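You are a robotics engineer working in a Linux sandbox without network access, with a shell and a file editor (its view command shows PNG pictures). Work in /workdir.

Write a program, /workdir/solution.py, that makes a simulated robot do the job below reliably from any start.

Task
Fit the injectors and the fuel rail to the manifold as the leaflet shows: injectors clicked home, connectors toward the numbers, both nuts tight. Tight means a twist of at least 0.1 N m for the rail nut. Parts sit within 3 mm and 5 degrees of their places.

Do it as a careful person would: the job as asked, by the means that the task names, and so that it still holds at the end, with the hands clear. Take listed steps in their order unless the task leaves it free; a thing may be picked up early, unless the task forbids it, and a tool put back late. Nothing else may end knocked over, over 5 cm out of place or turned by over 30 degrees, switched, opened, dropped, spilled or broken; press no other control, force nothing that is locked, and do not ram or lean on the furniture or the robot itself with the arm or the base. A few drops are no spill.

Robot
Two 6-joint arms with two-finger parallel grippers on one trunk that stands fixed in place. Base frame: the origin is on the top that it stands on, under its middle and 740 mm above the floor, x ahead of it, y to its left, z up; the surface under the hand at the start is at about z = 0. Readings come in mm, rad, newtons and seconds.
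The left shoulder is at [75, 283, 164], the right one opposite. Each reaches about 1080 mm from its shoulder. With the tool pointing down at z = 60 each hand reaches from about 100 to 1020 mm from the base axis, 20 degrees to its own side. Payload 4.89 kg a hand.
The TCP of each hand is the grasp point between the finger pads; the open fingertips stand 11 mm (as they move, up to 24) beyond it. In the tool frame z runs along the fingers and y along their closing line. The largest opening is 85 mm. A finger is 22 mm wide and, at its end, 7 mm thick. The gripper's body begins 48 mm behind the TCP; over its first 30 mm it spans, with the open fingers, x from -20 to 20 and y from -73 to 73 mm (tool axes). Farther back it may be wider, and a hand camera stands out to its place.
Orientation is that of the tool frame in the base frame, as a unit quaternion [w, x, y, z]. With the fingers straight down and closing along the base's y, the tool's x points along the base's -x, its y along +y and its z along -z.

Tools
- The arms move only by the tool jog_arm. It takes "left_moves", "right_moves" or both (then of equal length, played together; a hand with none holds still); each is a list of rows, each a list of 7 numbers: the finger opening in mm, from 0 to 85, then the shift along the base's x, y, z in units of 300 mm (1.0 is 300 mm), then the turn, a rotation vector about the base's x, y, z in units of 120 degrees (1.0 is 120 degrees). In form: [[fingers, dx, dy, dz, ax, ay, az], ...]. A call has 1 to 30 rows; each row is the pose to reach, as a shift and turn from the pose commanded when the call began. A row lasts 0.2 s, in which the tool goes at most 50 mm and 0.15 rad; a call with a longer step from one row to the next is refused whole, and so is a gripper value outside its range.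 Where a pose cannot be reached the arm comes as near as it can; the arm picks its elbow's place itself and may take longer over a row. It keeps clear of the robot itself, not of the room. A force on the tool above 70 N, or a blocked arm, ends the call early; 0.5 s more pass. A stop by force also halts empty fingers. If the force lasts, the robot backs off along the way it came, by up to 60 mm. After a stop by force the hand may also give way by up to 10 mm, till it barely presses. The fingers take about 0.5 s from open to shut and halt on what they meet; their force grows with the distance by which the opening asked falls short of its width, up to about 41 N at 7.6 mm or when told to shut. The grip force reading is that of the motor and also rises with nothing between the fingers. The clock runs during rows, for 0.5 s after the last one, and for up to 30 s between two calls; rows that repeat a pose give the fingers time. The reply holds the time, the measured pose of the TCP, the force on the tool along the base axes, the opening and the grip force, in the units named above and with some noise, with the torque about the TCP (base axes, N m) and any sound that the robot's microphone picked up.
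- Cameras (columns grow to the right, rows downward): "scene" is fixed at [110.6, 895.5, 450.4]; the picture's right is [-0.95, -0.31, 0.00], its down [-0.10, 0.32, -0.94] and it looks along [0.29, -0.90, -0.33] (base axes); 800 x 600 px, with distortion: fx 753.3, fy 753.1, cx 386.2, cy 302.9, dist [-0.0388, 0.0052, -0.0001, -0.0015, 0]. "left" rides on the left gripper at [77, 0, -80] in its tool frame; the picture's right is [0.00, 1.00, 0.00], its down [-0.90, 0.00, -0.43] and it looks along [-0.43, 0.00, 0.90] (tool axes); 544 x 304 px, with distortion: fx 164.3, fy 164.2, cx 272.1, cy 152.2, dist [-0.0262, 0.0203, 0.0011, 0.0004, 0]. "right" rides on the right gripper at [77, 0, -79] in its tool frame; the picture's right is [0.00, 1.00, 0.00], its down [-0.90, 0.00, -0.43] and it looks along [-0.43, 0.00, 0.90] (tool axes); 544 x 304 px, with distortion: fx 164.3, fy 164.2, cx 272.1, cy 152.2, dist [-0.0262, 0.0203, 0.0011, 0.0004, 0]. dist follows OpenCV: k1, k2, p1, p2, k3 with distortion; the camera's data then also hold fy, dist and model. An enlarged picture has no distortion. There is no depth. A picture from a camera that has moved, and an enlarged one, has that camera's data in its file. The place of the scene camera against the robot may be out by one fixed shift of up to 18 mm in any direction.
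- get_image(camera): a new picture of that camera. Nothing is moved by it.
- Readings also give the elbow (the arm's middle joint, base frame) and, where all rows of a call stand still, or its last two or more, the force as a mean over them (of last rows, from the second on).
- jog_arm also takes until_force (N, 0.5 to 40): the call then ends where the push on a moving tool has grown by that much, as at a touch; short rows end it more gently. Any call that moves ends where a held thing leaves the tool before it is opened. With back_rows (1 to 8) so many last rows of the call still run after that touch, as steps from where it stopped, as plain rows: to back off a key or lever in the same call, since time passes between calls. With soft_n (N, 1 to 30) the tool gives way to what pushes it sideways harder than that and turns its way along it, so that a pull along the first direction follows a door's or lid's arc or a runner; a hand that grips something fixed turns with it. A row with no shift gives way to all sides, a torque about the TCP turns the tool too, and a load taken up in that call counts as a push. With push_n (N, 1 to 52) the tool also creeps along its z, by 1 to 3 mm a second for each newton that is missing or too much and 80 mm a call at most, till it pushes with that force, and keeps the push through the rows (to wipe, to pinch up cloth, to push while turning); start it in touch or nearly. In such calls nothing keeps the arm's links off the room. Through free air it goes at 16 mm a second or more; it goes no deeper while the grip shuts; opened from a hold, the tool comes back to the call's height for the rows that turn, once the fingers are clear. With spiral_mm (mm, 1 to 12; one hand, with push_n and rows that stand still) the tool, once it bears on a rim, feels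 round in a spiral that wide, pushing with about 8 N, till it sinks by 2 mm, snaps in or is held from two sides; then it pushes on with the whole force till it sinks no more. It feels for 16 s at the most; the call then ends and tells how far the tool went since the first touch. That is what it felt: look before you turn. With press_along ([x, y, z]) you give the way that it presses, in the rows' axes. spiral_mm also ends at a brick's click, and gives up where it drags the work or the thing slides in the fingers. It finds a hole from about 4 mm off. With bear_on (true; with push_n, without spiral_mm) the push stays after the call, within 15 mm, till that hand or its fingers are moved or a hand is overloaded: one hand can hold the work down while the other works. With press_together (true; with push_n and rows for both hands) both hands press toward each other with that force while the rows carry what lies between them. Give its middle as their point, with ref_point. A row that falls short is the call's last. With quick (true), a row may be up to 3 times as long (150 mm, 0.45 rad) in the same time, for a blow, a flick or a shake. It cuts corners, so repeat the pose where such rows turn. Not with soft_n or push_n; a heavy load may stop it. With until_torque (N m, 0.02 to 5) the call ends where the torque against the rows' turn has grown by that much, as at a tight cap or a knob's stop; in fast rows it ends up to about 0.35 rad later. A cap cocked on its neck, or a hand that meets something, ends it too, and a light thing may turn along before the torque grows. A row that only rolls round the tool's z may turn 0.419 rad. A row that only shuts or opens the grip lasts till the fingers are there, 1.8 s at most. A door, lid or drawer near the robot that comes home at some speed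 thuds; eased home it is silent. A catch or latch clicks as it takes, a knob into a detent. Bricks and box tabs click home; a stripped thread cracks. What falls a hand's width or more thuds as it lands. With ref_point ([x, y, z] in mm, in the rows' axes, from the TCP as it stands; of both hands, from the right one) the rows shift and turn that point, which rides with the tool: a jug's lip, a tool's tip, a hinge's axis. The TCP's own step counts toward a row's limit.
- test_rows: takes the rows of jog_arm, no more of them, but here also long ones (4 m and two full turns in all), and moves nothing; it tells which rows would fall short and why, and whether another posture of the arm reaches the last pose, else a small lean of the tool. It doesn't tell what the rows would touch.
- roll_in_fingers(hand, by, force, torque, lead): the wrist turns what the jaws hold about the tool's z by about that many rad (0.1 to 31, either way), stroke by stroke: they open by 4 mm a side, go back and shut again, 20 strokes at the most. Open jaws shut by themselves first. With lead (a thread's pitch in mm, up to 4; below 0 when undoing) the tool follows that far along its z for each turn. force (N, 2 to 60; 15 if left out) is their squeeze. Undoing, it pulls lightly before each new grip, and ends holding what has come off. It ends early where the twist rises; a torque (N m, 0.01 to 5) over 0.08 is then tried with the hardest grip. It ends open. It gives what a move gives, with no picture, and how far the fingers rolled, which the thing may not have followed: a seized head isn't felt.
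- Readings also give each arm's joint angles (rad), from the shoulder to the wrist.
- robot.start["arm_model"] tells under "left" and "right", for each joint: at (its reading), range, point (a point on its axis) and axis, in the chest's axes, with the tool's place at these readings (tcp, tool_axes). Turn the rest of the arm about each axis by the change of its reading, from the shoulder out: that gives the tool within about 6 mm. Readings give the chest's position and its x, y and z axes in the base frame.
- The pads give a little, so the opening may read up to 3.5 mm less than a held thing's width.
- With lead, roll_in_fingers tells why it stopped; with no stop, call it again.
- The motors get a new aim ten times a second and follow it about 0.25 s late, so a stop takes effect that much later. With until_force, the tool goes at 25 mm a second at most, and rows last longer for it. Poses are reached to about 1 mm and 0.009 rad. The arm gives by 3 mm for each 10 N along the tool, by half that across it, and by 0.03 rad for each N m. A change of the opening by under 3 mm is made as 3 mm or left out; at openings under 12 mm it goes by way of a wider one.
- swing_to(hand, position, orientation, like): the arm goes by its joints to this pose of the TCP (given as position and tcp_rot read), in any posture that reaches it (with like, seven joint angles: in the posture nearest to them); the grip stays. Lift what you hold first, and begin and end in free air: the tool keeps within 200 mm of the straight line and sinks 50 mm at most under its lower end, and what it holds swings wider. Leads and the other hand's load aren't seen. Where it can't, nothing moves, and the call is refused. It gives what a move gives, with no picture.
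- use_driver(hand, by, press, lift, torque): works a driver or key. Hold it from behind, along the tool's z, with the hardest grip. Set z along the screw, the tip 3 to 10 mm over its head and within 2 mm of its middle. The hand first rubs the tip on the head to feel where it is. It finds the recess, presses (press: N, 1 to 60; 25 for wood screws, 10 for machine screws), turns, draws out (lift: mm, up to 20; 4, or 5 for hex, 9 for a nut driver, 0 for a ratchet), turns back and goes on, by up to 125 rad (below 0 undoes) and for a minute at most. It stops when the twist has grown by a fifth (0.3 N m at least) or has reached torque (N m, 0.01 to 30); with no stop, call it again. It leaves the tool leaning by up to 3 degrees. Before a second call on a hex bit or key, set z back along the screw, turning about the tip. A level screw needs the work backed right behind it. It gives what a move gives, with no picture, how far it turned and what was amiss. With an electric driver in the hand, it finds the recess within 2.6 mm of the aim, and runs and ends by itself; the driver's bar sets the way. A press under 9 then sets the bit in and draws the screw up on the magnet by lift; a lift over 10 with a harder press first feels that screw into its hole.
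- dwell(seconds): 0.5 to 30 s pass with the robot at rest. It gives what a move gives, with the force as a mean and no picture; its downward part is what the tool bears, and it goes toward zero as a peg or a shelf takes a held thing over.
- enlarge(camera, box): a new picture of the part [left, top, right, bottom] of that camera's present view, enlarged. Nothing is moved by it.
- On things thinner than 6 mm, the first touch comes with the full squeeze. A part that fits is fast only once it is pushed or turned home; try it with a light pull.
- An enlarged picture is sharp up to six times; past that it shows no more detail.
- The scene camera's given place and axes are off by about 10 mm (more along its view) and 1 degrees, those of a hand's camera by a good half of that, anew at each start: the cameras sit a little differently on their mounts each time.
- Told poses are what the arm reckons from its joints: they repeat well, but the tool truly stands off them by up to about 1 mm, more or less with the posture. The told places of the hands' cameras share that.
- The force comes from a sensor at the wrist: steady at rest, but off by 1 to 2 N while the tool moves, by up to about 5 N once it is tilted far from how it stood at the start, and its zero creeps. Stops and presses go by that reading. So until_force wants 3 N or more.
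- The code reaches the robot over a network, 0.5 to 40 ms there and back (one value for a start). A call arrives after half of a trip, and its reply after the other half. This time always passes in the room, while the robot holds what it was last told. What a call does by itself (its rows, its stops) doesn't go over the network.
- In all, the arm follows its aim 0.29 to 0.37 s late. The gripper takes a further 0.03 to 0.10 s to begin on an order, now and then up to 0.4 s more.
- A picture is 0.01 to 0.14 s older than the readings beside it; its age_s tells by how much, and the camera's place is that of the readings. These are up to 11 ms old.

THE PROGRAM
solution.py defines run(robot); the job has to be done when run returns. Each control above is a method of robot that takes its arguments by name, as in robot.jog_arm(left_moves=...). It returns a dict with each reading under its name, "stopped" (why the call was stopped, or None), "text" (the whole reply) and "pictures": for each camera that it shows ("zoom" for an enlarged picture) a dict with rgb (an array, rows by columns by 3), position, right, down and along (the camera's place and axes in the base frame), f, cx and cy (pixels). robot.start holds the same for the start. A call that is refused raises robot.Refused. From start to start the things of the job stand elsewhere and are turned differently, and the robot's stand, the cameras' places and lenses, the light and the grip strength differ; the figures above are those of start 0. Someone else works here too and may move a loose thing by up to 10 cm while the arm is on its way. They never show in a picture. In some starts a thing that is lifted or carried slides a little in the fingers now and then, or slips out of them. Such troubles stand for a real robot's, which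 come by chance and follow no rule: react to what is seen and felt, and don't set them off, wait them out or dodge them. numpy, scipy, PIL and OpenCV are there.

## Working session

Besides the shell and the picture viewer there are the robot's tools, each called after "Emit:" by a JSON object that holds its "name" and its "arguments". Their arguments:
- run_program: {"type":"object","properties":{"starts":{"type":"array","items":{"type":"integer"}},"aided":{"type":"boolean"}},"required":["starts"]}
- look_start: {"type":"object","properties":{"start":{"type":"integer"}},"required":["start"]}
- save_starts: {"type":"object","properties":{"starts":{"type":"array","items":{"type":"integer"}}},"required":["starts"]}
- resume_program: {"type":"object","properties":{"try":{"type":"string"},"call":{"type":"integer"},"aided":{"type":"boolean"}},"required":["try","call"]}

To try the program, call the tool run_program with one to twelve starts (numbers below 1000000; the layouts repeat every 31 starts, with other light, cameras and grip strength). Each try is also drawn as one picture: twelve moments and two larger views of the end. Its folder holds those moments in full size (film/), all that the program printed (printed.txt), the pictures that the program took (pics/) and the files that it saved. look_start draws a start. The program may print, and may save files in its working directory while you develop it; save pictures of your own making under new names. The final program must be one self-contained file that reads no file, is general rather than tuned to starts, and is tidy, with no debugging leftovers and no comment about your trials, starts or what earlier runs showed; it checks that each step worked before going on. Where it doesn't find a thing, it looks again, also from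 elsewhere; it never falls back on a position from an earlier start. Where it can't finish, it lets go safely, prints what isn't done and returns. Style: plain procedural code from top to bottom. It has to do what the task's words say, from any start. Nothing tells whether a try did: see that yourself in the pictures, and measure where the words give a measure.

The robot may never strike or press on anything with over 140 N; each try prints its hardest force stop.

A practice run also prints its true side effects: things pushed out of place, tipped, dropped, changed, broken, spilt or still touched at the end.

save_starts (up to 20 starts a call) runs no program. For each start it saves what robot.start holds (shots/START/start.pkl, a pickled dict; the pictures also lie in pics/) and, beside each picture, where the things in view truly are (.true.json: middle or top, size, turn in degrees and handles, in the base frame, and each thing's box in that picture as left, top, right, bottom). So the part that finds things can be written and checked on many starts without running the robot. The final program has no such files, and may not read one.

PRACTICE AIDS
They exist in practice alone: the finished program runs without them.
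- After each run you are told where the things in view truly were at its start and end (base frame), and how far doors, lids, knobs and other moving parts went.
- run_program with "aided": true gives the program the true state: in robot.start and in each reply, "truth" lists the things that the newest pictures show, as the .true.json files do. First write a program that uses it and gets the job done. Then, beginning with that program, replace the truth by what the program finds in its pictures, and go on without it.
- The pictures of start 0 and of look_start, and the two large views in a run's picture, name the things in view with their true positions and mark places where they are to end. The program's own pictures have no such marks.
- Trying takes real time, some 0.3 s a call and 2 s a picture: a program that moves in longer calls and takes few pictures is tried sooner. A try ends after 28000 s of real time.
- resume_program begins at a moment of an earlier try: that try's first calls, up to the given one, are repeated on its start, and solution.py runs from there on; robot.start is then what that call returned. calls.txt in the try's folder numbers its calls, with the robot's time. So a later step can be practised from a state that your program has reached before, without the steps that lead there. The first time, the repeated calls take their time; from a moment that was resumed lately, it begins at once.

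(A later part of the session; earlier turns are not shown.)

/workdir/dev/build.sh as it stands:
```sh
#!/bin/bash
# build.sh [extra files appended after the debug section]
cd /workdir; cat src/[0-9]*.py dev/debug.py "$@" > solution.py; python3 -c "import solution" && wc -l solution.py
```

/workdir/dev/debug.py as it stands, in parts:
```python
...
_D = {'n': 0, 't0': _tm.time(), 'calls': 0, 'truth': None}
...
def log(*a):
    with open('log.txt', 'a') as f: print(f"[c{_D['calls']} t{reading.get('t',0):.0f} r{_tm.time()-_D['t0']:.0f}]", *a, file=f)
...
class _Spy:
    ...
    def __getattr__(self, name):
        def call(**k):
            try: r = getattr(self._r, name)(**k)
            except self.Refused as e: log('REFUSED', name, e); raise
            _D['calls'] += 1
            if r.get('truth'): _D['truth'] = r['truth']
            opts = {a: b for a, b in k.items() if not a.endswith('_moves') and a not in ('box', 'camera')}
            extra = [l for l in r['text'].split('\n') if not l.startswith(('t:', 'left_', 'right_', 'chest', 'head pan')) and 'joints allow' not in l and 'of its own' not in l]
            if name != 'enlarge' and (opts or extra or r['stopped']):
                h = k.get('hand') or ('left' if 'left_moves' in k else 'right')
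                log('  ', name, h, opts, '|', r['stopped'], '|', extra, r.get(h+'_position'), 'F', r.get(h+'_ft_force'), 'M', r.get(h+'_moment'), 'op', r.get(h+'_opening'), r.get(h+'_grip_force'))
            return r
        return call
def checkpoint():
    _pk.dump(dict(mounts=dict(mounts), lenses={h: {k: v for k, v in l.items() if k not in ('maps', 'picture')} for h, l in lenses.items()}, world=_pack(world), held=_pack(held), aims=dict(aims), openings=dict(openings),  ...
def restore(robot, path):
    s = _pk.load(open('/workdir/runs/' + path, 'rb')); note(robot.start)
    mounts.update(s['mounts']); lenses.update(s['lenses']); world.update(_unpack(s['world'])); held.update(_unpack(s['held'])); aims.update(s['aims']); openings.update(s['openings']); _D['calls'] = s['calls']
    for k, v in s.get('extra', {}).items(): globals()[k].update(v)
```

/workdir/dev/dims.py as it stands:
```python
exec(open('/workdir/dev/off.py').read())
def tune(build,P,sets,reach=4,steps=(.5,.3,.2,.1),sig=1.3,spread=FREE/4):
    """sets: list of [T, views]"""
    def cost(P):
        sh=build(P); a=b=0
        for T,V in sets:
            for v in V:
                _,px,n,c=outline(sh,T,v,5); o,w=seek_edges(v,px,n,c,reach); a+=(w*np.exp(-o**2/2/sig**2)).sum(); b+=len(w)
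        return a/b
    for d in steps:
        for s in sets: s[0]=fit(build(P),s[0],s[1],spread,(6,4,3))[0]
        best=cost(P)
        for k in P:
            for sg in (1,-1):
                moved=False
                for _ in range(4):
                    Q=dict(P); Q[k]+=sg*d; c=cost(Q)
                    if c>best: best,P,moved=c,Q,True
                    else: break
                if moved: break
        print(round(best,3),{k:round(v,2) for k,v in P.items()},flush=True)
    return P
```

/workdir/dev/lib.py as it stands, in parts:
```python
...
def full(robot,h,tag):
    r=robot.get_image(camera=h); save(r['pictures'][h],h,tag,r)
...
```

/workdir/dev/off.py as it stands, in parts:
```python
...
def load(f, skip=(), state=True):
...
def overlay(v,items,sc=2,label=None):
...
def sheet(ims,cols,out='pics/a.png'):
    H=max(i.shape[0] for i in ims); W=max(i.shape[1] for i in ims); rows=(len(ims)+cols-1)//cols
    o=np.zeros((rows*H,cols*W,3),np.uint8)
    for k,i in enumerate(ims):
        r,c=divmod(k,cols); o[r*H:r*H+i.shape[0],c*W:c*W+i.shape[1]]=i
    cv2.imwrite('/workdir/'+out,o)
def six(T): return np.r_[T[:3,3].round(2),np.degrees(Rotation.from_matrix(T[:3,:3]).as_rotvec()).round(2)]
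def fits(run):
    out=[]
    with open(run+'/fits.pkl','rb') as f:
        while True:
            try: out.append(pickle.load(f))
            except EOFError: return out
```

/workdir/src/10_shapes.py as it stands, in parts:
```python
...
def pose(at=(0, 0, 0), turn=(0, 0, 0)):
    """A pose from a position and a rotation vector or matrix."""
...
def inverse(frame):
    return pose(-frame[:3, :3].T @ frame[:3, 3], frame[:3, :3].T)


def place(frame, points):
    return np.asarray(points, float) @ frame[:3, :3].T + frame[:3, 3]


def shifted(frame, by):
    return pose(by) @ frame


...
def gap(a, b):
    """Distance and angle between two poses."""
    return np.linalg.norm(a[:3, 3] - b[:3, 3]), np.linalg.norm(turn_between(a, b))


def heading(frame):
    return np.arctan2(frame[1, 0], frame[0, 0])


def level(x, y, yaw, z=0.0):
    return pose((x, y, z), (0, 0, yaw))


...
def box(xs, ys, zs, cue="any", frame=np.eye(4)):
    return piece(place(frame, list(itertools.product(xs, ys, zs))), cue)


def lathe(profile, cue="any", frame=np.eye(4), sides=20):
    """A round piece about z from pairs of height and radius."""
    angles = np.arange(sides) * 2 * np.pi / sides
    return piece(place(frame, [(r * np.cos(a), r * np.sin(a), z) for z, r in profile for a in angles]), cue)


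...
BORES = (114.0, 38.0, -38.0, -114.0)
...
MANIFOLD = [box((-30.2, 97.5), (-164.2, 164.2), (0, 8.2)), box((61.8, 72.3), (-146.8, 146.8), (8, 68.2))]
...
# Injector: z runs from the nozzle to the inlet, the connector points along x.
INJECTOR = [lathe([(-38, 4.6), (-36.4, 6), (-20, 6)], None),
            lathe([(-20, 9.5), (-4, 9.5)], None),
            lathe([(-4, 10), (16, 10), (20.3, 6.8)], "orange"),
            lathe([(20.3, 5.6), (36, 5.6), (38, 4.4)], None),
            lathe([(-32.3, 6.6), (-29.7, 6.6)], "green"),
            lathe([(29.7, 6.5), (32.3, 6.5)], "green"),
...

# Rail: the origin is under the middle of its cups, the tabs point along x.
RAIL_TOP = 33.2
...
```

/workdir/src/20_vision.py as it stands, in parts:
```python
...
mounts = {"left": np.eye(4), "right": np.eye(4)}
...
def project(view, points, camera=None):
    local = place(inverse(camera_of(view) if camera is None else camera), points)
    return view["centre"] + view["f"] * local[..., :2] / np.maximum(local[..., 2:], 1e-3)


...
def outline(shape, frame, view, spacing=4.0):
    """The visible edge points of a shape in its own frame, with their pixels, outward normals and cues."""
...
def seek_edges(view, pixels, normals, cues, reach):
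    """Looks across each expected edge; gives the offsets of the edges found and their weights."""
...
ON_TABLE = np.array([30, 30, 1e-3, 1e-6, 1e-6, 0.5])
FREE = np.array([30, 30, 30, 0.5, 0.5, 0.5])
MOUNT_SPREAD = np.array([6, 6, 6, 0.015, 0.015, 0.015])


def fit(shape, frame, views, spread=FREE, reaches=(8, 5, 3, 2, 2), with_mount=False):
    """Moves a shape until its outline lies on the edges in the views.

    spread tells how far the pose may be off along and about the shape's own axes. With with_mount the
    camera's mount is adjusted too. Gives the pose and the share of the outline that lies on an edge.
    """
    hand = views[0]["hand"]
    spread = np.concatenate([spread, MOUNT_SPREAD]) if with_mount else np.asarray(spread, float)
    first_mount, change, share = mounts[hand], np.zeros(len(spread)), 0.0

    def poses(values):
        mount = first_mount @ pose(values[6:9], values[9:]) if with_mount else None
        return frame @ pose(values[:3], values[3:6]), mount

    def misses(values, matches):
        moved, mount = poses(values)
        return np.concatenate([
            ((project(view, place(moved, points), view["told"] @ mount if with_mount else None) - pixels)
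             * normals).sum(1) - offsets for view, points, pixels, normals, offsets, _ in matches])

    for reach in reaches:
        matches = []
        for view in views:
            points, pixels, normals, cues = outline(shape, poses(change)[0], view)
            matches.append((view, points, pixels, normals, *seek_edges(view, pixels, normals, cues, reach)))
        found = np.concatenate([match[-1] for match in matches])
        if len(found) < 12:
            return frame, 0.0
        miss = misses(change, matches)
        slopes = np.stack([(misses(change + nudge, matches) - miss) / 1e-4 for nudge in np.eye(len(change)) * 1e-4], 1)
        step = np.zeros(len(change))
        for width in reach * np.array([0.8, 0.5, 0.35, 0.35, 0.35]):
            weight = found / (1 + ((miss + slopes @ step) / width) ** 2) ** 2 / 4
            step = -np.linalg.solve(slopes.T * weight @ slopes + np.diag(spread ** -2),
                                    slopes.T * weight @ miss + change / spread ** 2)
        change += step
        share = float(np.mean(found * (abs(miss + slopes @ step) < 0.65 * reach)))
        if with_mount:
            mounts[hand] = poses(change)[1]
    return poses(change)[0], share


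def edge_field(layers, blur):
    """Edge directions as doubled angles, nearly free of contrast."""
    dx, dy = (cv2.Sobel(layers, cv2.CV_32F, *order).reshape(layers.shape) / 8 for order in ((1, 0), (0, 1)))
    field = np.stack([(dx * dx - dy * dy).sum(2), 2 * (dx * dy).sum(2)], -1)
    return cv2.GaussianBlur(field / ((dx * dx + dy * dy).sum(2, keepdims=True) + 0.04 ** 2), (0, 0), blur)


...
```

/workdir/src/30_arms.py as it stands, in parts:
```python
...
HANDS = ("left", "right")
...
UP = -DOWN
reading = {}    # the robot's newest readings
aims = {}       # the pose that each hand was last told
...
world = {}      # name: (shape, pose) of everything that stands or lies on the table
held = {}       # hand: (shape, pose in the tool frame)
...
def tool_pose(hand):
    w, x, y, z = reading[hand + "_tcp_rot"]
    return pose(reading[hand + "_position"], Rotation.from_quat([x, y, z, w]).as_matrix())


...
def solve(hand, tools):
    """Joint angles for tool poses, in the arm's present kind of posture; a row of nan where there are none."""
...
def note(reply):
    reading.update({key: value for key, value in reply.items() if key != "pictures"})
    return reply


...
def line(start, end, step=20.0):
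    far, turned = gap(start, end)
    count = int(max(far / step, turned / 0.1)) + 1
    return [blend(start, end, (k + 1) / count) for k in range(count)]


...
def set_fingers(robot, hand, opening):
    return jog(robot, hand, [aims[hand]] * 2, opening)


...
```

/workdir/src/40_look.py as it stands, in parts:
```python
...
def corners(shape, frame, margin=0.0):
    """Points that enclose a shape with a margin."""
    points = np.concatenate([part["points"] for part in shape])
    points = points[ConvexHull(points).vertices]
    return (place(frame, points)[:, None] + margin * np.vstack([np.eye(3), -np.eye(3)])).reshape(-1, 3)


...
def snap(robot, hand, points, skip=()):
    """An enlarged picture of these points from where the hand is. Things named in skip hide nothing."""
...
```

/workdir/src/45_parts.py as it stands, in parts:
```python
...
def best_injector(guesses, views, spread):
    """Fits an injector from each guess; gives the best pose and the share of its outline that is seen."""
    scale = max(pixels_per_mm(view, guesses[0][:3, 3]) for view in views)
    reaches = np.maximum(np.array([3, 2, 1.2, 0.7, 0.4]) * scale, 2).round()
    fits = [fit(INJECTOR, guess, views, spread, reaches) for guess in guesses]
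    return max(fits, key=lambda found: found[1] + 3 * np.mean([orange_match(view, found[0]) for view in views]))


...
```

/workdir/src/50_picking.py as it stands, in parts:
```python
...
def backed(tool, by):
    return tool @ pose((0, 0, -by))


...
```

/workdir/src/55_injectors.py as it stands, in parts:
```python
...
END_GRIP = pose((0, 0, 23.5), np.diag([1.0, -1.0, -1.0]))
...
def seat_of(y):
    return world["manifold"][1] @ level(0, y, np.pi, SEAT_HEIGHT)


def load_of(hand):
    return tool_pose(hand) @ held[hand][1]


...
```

View /workdir/pics/a.png

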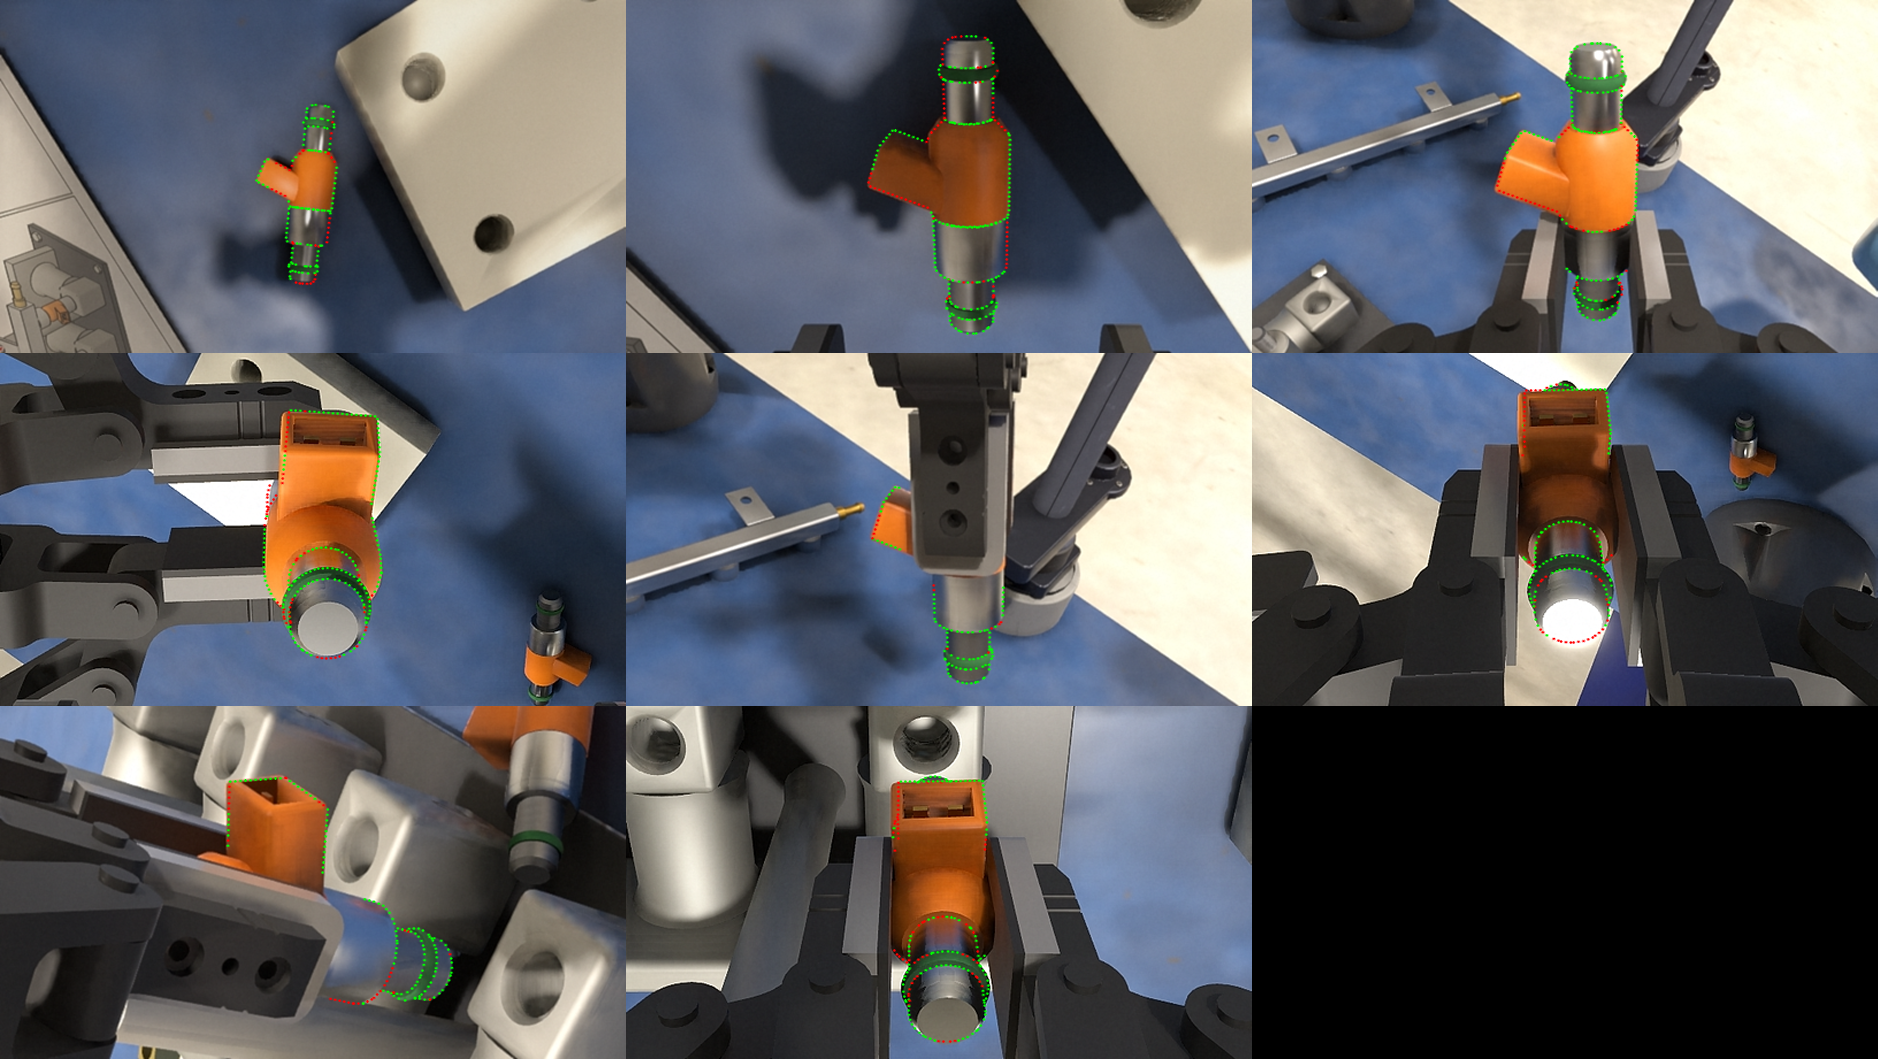

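```bash
cd /workdir && python3 - <<'EOF'
p='src/10_shapes.py'; s=open(p).read()
a=s.index('INJECTOR = ['); b=s.index('# Rail: the origin')
s=s[:a]+'''INJECTOR = [lathe([(-37.9, 4.8), (-36.4, 6), (-19.5, 6)]),
            lathe([(-19.5, 9.5), (-4.1, 9.5)]),
            lathe([(-4.1, 9.9), (15.5, 9.9), (20, 5.8)], "orange"),
            lathe([(20, 5.7), (36.6, 5.7), (38, 4.2)]),
            lathe([(-32.6, 6.05), (-31.8, 6.8), (-31, 7), (-30.2, 6.8), (-29.4, 6.05)], "green"),
            lathe([(29.4, 5.8), (30.2, 6.6), (31, 6.8), (31.8, 6.6), (32.6, 5.8)], "green"),
            box((-18, 0), (-7.3, 7.3), (-5.3, 5.3), "orange", pose((22.1, 0, 9.7), (0, -0.345, 0)))]

'''+s[b:]
open(p,'w').write(s)

p='src/20_vision.py'; s=open(p).read()
a=s.index('def fit('); b=s.index('def edge_field')
s=s[:a]+'''def fit(shape, frame, views, spread=FREE, reaches=(8, 5, 3, 2, 2), with_mount=False):
    """Moves a shape until its outline lies on the edges in the views.

    spread tells how far the pose may be off along and about the shape's own axes. Each camera may stand a
    little off its told place; with with_mount its mount is adjusted too. Gives the pose and the share of the
    outline that lies on an edge.
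    """
    hand, first_mount = views[0]["hand"], mounts[views[0]["hand"]]
    spread = np.concatenate([spread, MOUNT_SPREAD if with_mount else np.full(6, 1e-9), np.full(2 * len(views), SLACK)])
    change, share = np.zeros(len(spread)), 0.0

    def misses(values, k, points, pixels, normals):
        mount = first_mount if with_mount else mounts[views[k]["hand"]]
        camera = views[k]["told"] @ mount @ pose(values[6:9] + (*values[12 + 2 * k:14 + 2 * k], 0), values[9:12])
        return ((project(views[k], place(frame @ pose(values[:3], values[3:6]), points), camera) - pixels) * normals).sum(1)

    for reach in reaches:
        miss, found, slopes = [], [], []
        for k, view in enumerate(views):
            view = dict(view, told=view["told"] @ pose((*change[12 + 2 * k:14 + 2 * k], 0)))
            *match, cues = outline(shape, frame @ pose(change[:3], change[3:6]), view)
            offsets, weights = seek_edges(view, *match[1:], cues, reach)
            now = misses(change, k, *match)
            slopes.append(np.zeros((len(now), len(change))))
            for column in [*range(12 if with_mount else 6), 12 + 2 * k, 13 + 2 * k]:
                slopes[-1][:, column] = (misses(change + 1e-4 * (np.arange(len(change)) == column), k, *match) - now) / 1e-4
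            miss.append(now - offsets)
            found.append(weights)
        miss, found, slopes = np.concatenate(miss), np.concatenate(found), np.vstack(slopes)
        if len(found) < 12:
            return frame, 0.0
        step = np.zeros(len(change))
        for width in reach * np.array([0.8, 0.5, 0.35, 0.35, 0.35]):
            weight = found / (1 + ((miss + slopes @ step) / width) ** 2) ** 2 / 4
            step = -np.linalg.solve(slopes.T * weight @ slopes + np.diag(spread ** -2),
                                    slopes.T * weight @ miss + change / spread ** 2)
        change += step
        share = float(np.mean(found * (abs(miss + slopes @ step) < 0.65 * reach)))
        if with_mount:
            mounts[hand] = first_mount @ pose(change[6:9], change[9:12])
    return frame @ pose(change[:3], change[3:6]), share


'''+s[b:]
s=s.replace("MOUNT_SPREAD = np.array([6, 6, 6, 0.015, 0.015, 0.015])\n","MOUNT_SPREAD = np.array([6, 6, 6, 0.015, 0.015, 0.015])\nSLACK = 0.3\n")
open(p,'w').write(s)
p='src/45_parts.py'; s=open(p).read()
s=s.replace("np.array([3, 2, 1.2, 0.7, 0.4]) * scale","np.array([3, 2, 1.2, 0.7, 0.5]) * scale")
open(p,'w').write(s)
EOF
cat > dev/t5.py <<'EOF'
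exec(open('/workdir/dev/off.py').read())
F=fits('runs/009_start0')
for SLACK in (1e-3,0.1,0.3,0.6):
  for ns in ((1,2),(7,8)):
    V=[load(f'runs/009_start0/v{n:03d}.pkl','all') for n in ns]
    T,s=best_injector([max((f for f in F if tuple(f[1])==ns),key=lambda f:f[4])[3]],V,FREE/4); print(SLACK,six(T),round(s,2),T[:3,0],T[:3,2], six(inverse(tool_pose('right'))@T@END_GRIP) if ns[0]==7 else '')
  for run in ('007_start1','007_start2','007_start3','007_start4','007_start5','008_start0'):
    G=fits('runs/'+run); out=[]
    for f in [f for f in G if f[0]=='MANIFOLD' and len(f[1])>3]:
        V=[load(f'runs/{run}/v{n:03d}.pkl','all') for n in f[1]]; mounts.update(f[5])
        T,s=fit(MANIFOLD,f[3],V,ON_TABLE,(4,3,2,2),with_mount=True); out+=[six(T)[[0,1,5]],round(s,2)]
    print('   ',run,*out)
EOF
time python3 dev/t5.py
```

```text
0.001 [431.14 303.49  10.01  88.47 -23.88 -33.28] 0.74 [ 0.8  -0.59 -0.11] [-0.59 -0.81  0.  ] 
0.001 [ 337.1   145.38  117.57    0.65    1.35 -178.77] 0.68 [-1.   -0.02 -0.01] [-0.01 -0.02  1.  ] [-1.13  0.33  0.04 -0.98 -0.19 -1.57]
    007_start1 [335.59  30.44  -0.11] 0.78 [335.85  30.67  -0.09] 0.8
    007_start2 [285.67 130.98  -0.29] 0.86 [286.4  130.94  -0.31] 0.77
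    007_start3 [336.15  29.51   0.13] 0.85 [336.19  29.86   0.01] 0.85
    007_start4 [336.32  29.85  -0.09] 0.79 [336.04  30.27   0.19] 0.77
    007_start5 [335.07  30.38  -0.25] 0.83 [335.19  30.51  -0.34] 0.81
    008_start0 [335.64  30.39   0.12] 0.87 [336.27  30.85  -0.19] 0.82
0.1 [431.15 303.48  10.03  88.46 -23.91 -33.25] 0.73 [ 0.8  -0.59 -0.11] [-0.59 -0.81  0.  ] 
0.1 [ 337.11  145.38  117.54    0.62    1.35 -178.77] 0.67 [-1.   -0.02 -0.01] [-0.01 -0.02  1.  ] [-1.15  0.33  0.06 -0.98 -0.17 -1.57]
    007_start1 [335.6   30.44  -0.11] 0.78 [335.84  30.67  -0.08] 0.8
    007_start2 [285.67 130.98  -0.27] 0.86 [286.4  130.93  -0.29] 0.78
    007_start3 [336.15  29.51   0.12] 0.85 [336.18  29.85   0.04] 0.85
    007_start4 [336.33  29.86  -0.1 ] 0.79 [336.04  30.27   0.19] 0.77
    007_start5 [335.08  30.39  -0.24] 0.83 [335.2   30.51  -0.32] 0.81
    008_start0 [335.63  30.4    0.1 ] 0.87 [336.27  30.85  -0.17] 0.82
0.3 [431.18 303.44  10.08  88.46 -23.86 -33.21] 0.73 [ 0.8  -0.59 -0.11] [-0.59 -0.81  0.  ] 
0.3 [ 337.14  145.38  117.47    0.57    1.42 -178.74] 0.68 [-1.   -0.02 -0.01] [-0.01 -0.02  1.  ] [-1.19  0.31  0.14 -1.03 -0.13 -1.6 ]
    007_start1 [335.59  30.44  -0.13] 0.78 [335.82  30.67  -0.05] 0.8
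    007_start2 [285.65 130.91  -0.2 ] 0.86 [286.39 130.87  -0.15] 0.78
    007_start3 [336.17  29.54   0.05] 0.85 [336.19  29.86   0.05] 0.85
    007_start4 [336.31  29.88  -0.12] 0.79 [336.06  30.28   0.18] 0.78
    007_start5 [335.09  30.38  -0.18] 0.83 [335.2   30.47  -0.22] 0.81
    008_start0 [335.61  30.42   0.06] 0.87 [336.27  30.83  -0.12] 0.82
0.6 [431.2  303.44  10.04  88.52 -23.75 -33.33] 0.74 [ 0.8  -0.59 -0.11] [-0.59 -0.81  0.  ] 
0.6 [ 337.18  145.35  117.36    0.51    1.39 -178.77] 0.67 [-1.   -0.02 -0.01] [-0.01 -0.02  1.  ] [-1.25  0.29  0.25 -1.01 -0.1  -1.56]
    007_start1 [335.56  30.42  -0.14] 0.78 [335.8   30.67  -0.04] 0.8
    007_start2 [285.62 130.84  -0.15] 0.86 [286.37 130.86  -0.11] 0.78
    007_start3 [336.19  29.54  -0.  ] 0.85 [336.17  29.87   0.02] 0.85
    007_start4 [336.25  29.88  -0.12] 0.79 [336.05  30.28   0.17] 0.77
    007_start5 [335.09  30.35  -0.13] 0.83 [335.21  30.45  -0.17] 0.81
    008_start0 [335.59  30.4    0.04] 0.88 [336.25  30.81  -0.09] 0.82
real	0m37.751s
user	0m57.710s
sys	0m0.172s
```

```bash
cd /workdir && sed -i 's/^SLACK = 0.3/SLACK = 0.5/' src/20_vision.py && ls runs/009_start0/*.pkl | grep state; tail -9 runs/009_start0/calls.txt; python3 - <<'EOF'
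p='dev/debug.py'; s=open(p).read()
s=s.replace('''log('  ', name, h, opts, '|', r['stopped'], '|', extra, r.get''','''log('  ', name, h, opts, '|', (r['stopped'] or '')[:75], '|', [e[:260] for e in extra if e != r['stopped']], r.get''')
s=s.replace('''def checkpoint():''','''_jog = jog
def jog(robot, hand, poses, *a, **k):
    r = _jog(robot, hand, poses, *a, **k); far, turned = gap(tool_pose(hand), poses[-1])
    if far > 1.5 or turned > 0.02: log('   off', hand, six(inverse(poses[-1]) @ tool_pose(hand)), 'F', reading[hand + '_ft_force'])
    return r
def tr(kind, zmin=30): return [(t['centre'], t['yaw'], t['tilt']) for t in (_D['truth'] or []) if kind in t['name'] and 'leaflet' not in t['name'] and t['centre'][2] > zmin]
def checkpoint():''')
open(p,'w').write(s)
EOF
cat > dev/x3.py <<'EOF'
def run(robot):
    robot=_Spy(robot); restore(robot,'009_start0/state0080.pkl'); h='right'; o='left'
    seat=seat_of(BORES[0]); P=np.vstack([corners(INJECTOR,seat,3)])
    def st(w): log(w,six(inverse(seat)@load_of(h)),reading[h+'_ft_force'],reading[h+'_moment'])
    jog(robot,h,line(aims[h],shifted(seat,UP*-6)@inverse(held[h][1]),3),until_force=8); st('touch')
    jog(robot,h,[aims[h]]*3); st('hold')
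    for f in (12,20,30,40):
        r=jog(robot,h,[aims[h]]*6,push_n=f,soft_n=3); st(f)
        r2=note(robot.dwell(seconds=0.6)); st('dwell')
        if 'snap' in r['text']: break
    set_fingers(robot,h,36); st('open'); T=load_of(h); del held[h]
    jog(robot,h,line(aims[h],backed(aims[h],50)))
    T,sh=best_injector([seat],[snap(robot,k,P) for k in HANDS],FREE/4); log(six(inverse(seat)@T),sh,tr('inj'))
    world['seated 0']=(INJECTOR,T)
    checkpoint()
EOF
dev/build.sh dev/x3.py
```

```text
runs/009_start0/state0080.pkl
79 145.9 s enlarge
80 147.4 s jog_arm
81 150.1 s jog_arm
82 150.2 s enlarge
83 152.8 s jog_arm
84 152.9 s enlarge
85 152.9 s enlarge
86 155.3 s jog_arm
87 156.6 s jog_arm
1234 solution.py
```

Emit:
{"name": "resume_program", "arguments": {"try": "009_start0", "call": 80, "aided": true}}

```text
start 0: the program ran to its end; ended at 160 s after 10 calls; force stops 0; side effects: none; picture: runs/010_start0/film.png
truly, at the start (base frame, mm): fuel rail middle [186.0, -211.0, 17.0], turned 163.0 degrees; orange injector middle [451.0, 99.0, 13.0], turned 21.0 degrees; orange injector middle [437.0, 299.0, 9.0], turned -36.0 degrees; orange injector middle [153.0, 325.0, 9.0], turned -148.0 degrees; orange injector middle [298.0, 72.0, 15.0], turned -169.0 degrees; rail nut middle [553.0, -346.0, 7.0], turned 148.0 degrees; rail nut middle [461.0, -59.0, 7.0], turned -126.0 degrees; fuel rail leaflet middle [612.0, 178.0, 133.0], turned -92.0 degrees
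truly, at the end (base frame, mm): fuel rail middle [186.0, -211.0, 17.0], turned 163.0 degrees; orange injector middle [451.0, 99.0, 13.0], turned 21.0 degrees; orange injector middle [328.0, 144.0, 72.0], turned -87.0 degrees; orange injector middle [153.0, 325.0, 9.0], turned -148.0 degrees; orange injector middle [298.0, 72.0, 15.0], turned -169.0 degrees; rail nut middle [553.0, -346.0, 7.0], turned 148.0 degrees; rail nut middle [461.0, -59.0, 7.0], turned -126.0 degrees; fuel rail leaflet middle [612.0, 178.0, 133.0], turned -92.0 degrees
```

```bash
cd /workdir && cat runs/010_start0/log.txt | cut -c1-300
```

```text
[c81 t147 r48]    jog_arm right {'until_force': 8} | stopped in row 10 (right hand): the force on the tool changed by as much as | [] [334.9, 144.1, 96.2] F [-0.6, -0.1, 1.7] M [0.01, 0.02, 0.0] op 19.5 41.4
[c81 t150 r48]    off right [ 0.43 -0.42 -6.35  0.01  0.13 -0.12] F [-0.6, -0.1, 1.7]
[c81 t150 r48] touch [ 0.49  0.39  0.34  0.01 -0.13  0.12] [-0.6, -0.1, 1.7] [0.01, 0.02, 0.0]
[c82 t151 r49] hold [ 0.49  0.49  0.44  0.01 -0.13  0.12] [-0.5, -0.2, 0.8] [0.0, -0.02, 0.01]
[c83 t151 r51]    jog_arm right {'push_n': 12, 'soft_n': 3} |  | [] [334.8, 144.3, 96.0] F [-2.5, -2.4, 11.8] M [-0.17, 0.03, 0.0] op 19.5 41.1
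[c83 t153 r51] 12 [ 0.59  0.24  0.14  0.12 -0.13  0.12] [-2.5, -2.4, 11.8] [-0.17, 0.03, 0.0]
[c84 t153 r52]    dwell right {'seconds': 0.6} |  | [] [334.8, 144.3, 96.0] F [-2.5, -2.7, 11.8] M [-0.14, 0.05, 0.0] op 19.5 40.6
[c84 t154 r52] dwell [ 0.59  0.24  0.14  0.12 -0.13  0.12] [-2.5, -2.7, 11.8] [-0.14, 0.05, 0.0]
[c85 t154 r55]    jog_arm right {'push_n': 20, 'soft_n': 3} |  | ['heard: snap'] [334.1, 143.9, 95.2] F [-2.5, -1.6, 19.8] M [0.07, -0.04, 0.0] op 19.5 40.5
[c85 t156 r55] 20 [ 1.14  0.59 -0.65  0.01  0.21  0.12] [-2.5, -1.6, 19.8] [0.07, -0.04, 0.0]
[c86 t156 r56]    dwell right {'seconds': 0.6} |  | [] [334.1, 143.9, 95.2] F [-2.3, -1.2, 20.1] M [0.07, -0.06, -0.06] op 19.5 40.7
[c86 t157 r56] dwell [ 1.19  0.55 -0.65 -0.11  0.1   0.01] [-2.3, -1.2, 20.1] [0.07, -0.06, -0.06]
[c87 t159 r57] open [ 1.19  0.65 -0.65 -0.11  0.1   0.01] [-0.2, 0.1, 0.3] [-0.03, -0.05, 0.0]
[c88 t160 r58]    off right [ 0.35 -0.93  8.6   0.25  0.32  0.09] F [-0.2, 0.5, 0.5]
[c90 t160 r59] [ 0.95  0.3  -0.29 -0.23  1.02  1.34] 0.7473751533931742 [([328.0, 144.0, 72.0], -87.0, 0)]
```

```bash
cd /workdir && cat > dev/t5.py <<'EOF'
exec(open('/workdir/dev/off.py').read())
UPRIGHT=np.array([1.5,1.5,1.5,1e-4,1e-4,.3]); ims=[]
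for run,ns in (('010_start0',(1,2)),('009_start0',(7,8))):
    F=fits('runs/'+run)
    V=[load(f'runs/{run}/v{n:03d}.pkl',[]) for n in ns]
    T0=max((f for f in F if tuple(f[1])==ns),key=lambda f:f[4])[3]; T0=level(T0[0,3],T0[1,3],heading(T0),T0[2,3])
    for W in (V[:1],V[1:],V):
        T,s=best_injector([T0],W,UPRIGHT); print(run,len(W),W[0]['hand'],six(T),round(s,2))
    ims+=[overlay(v,[(INJECTOR,T)],1.7) for v in V]
sheet(ims,2)
EOF
python3 dev/t5.py
```

```text
010_start0 1 left [ 335.63  144.51   71.4     0.     -0.   -177.86] 0.67
010_start0 1 right [ 335.75  144.33   70.74    0.      0.   -179.07] 0.72
010_start0 2 left [ 335.69  144.24   70.94    0.      0.   -179.02] 0.75
009_start0 1 left [ 337.16  145.76  117.63    0.      0.   -177.73] 0.76
009_start0 1 right [ 337.37  145.    116.8     0.      0.   -179.74] 0.53
009_start0 2 left [ 337.45  144.94  116.74    0.     -0.   -176.22] 0.61
```

View /workdir/pics/a.png

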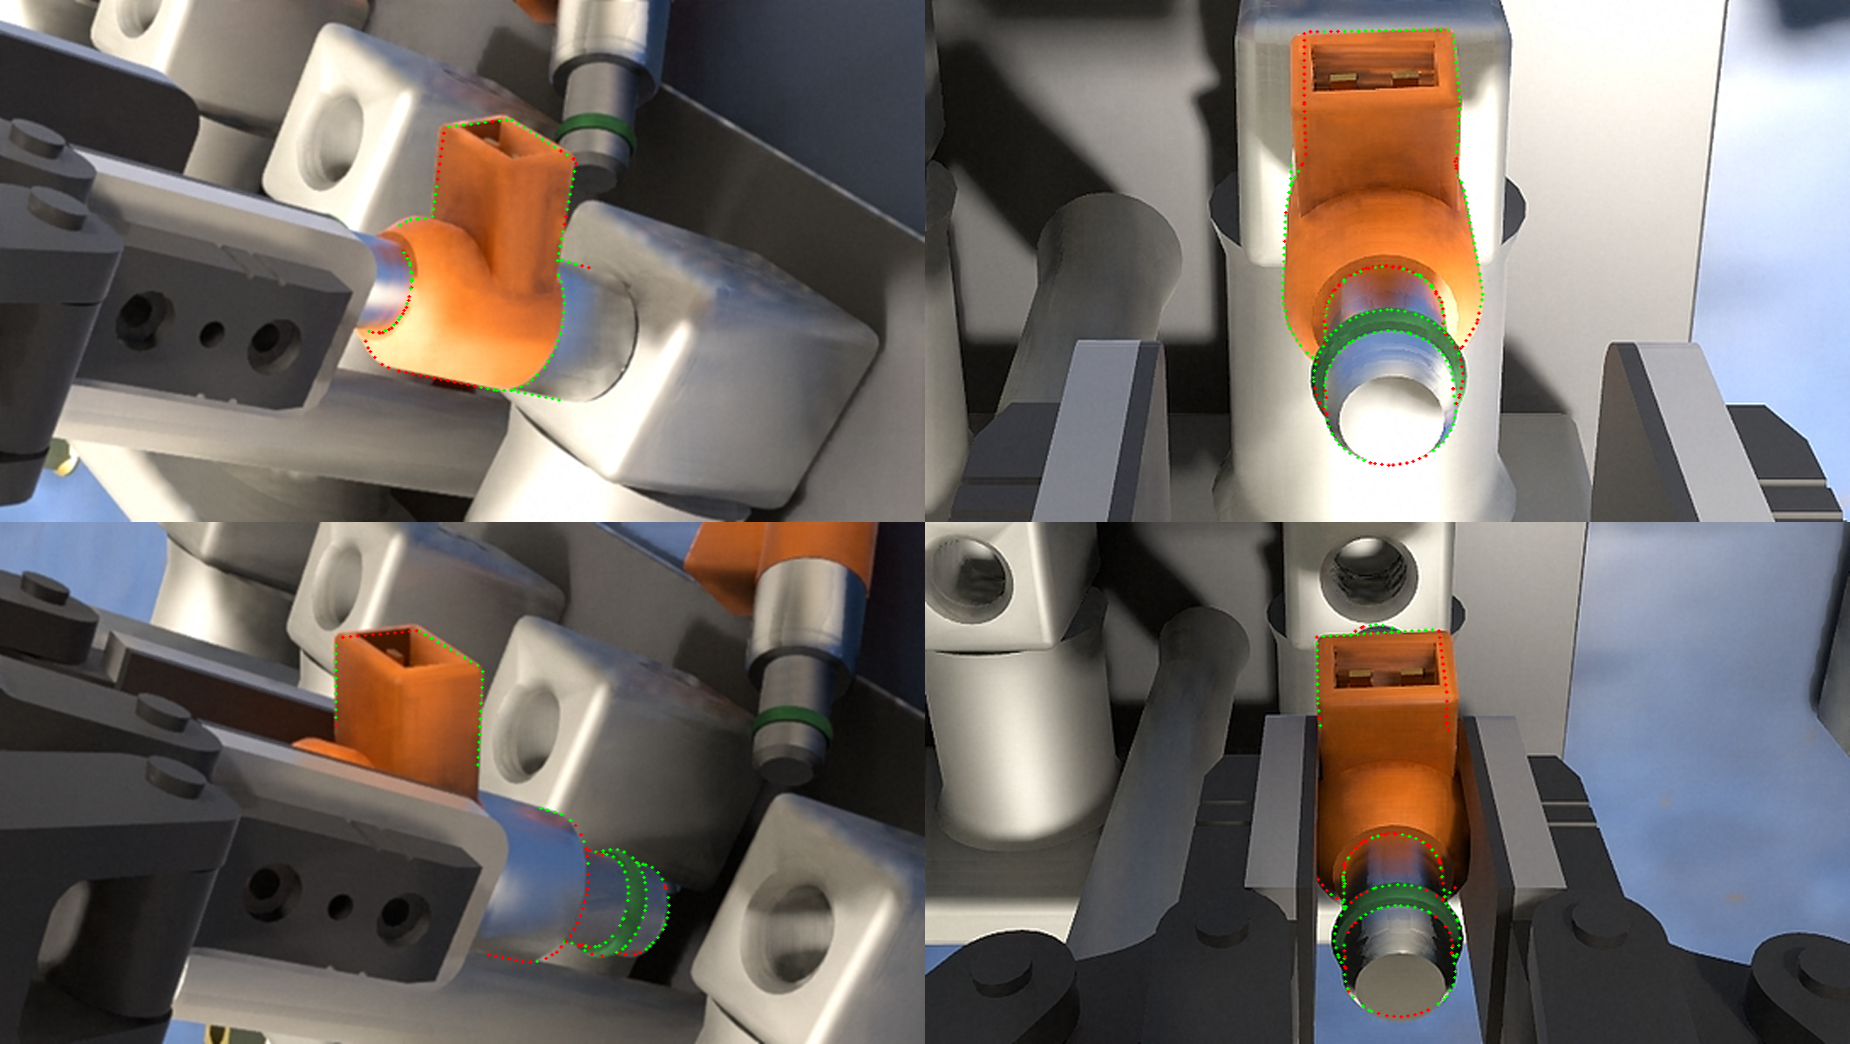

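```bash
cd /workdir && cat > dev/t5.py <<'EOF'
exec(open('/workdir/dev/dims.py').read())
sets=[]
for run,ns in (('008_start0',(25,26)),('009_start0',(1,2)),('009_start0',(3,4)),('009_start0',(5,6)),('009_start0',(7,8)),('010_start0',(1,2))):
    F=fits('runs/'+run); V=[load(f'runs/{run}/v{n:03d}.pkl',['loose injector 3']) for n in ns]
    sets.append([max((f for f in F if tuple(f[1])==ns),key=lambda f:f[4])[3],V])
sets[0][0]=sets[1][0]
def inj(P):
    ring=lambda z,r,rs,h: lathe([(z-h,rs+.05),(z-h/2,r-.2),(z,r),(z+h/2,r-.2),(z+h,rs+.05)],'green')
    return [lathe([(P['n0'], P['nr0']), (P['n1'], P['nr']), (P['s0'], P['nr'])], 'any'),
            lathe([(P['s0'], P['sr']), (P['b0'], P['sr'])], 'any'),
            lathe([(P['b0'], P['br']), (P['b1'], P['br']), (P['b2'], P['bt'])], "orange"),
            lathe([(P['b2'], P['ir']), (P['i1'], P['ir']), (38, P['ir2'])], 'any'),
            ring(P['g0'],P['gr0'],P['nr'],P['gh']), ring(P['g1'],P['gr1'],P['ir'],P['gh']),
            box((-18, 0), (-P['cy'], P['cy']), (-P['cz'], P['cz']), "orange", pose((P['cx'], 0, P['ch']), (0, -P['ca']/20, 0)))]
P=dict(n0=-38,nr0=4.8,n1=-36.4,nr=6,s0=-20,sr=9.5,b0=-4,br=10,b1=15.5,b2=20,bt=7.2,ir=5.8,i1=36.6,ir2=4.4,g0=-31,gr0=7,g1=31,gr1=6.8,gh=1.5,cy=8,cz=5.5,cx=22.1,ch=9.6,ca=7)
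P=tune(inj,P,sets,reach=6,sig=2,steps=(.3,.2,.2,.1))
for T,V in sets: print(six(T),T[:3,0],fit(inj(P),T,V,FREE/4,(4,3))[1])
sheet([overlay(v,[(inj(P),T)],1.15) for T,V in sets[1:] for v in V][1:],3)
EOF
time python3 dev/t5.py
```

```text
0.751 {'n0': -37.4, 'nr0': 4.8, 'n1': -36.4, 'nr': 6, 's0': -19.1, 'sr': 9.8, 'b0': -4, 'br': 10, 'b1': 15.8, 'b2': 20.3, 'bt': 6.0, 'ir': 5.8, 'i1': 35.7, 'ir2': 4.7, 'g0': -31, 'gr0': 6.7, 'g1': 31, 'gr1': 6.8, 'gh': 1.5, 'cy': 8, 'cz': 5.2, 'cx': 22.1, 'ch': 9.6, 'ca': 7}
0.798 {'n0': -37.4, 'nr0': 4.6, 'n1': -36.2, 'nr': 6, 's0': -18.9, 'sr': 9.8, 'b0': -3.6, 'br': 10, 'b1': 16.0, 'b2': 20.3, 'bt': 5.4, 'ir': 5.8, 'i1': 35.5, 'ir2': 4.7, 'g0': -31, 'gr0': 6.9, 'g1': 31.2, 'gr1': 6.8, 'gh': 1.5, 'cy': 8, 'cz': 5.2, 'cx': 22.1, 'ch': 9.8, 'ca': 7.2}
0.813 {'n0': -37.2, 'nr0': 5.0, 'n1': -36.2, 'nr': 6, 's0': -18.9, 'sr': 9.4, 'b0': -3.6, 'br': 10, 'b1': 16.2, 'b2': 20.3, 'bt': 5.4, 'ir': 5.8, 'i1': 35.5, 'ir2': 4.7, 'g0': -31, 'gr0': 6.9, 'g1': 31.2, 'gr1': 6.8, 'gh': 1.5, 'cy': 8, 'cz': 5.2, 'cx': 22.1, 'ch': 10.0, 'ca': 7.2}
0.803 {'n0': -37.2, 'nr0': 5.0, 'n1': -36.2, 'nr': 6, 's0': -18.9, 'sr': 9.4, 'b0': -3.5, 'br': 10, 'b1': 16.2, 'b2': 20.5, 'bt': 5.5, 'ir': 5.8, 'i1': 35.5, 'ir2': 4.7, 'g0': -30.8, 'gr0': 6.9, 'g1': 31.2, 'gr1': 6.8, 'gh': 1.5, 'cy': 8, 'cz': 5.2, 'cx': 22.1, 'ch': 10.1, 'ca': 7.2}
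[431.19 303.66  10.32  87.75 -23.3  -33.63] [ 0.8  -0.59 -0.11] 0.8271406890565984
[431.32 303.58  10.45  87.88 -23.4  -33.53] [ 0.8  -0.59 -0.11] 0.822583205500053
[299.47  70.51 319.5   30.54   1.47 -60.36] [ 0.51 -0.82 -0.27] 0.8976360631257104
[299.59  70.92 318.61  30.75   1.35 -60.54] [ 0.5  -0.82 -0.27] 0.8959346879208298
[ 337.29  145.33  117.05    0.32    1.3  -177.03] [-1.   -0.05 -0.  ] 0.8356133904280769
[ 335.9   144.17   70.28    0.3     0.19 -177.22] [-1.   -0.05 -0.  ] 0.8489947502985019
real	0m34.609s
user	0m34.730s
sys	0m0.036s
```

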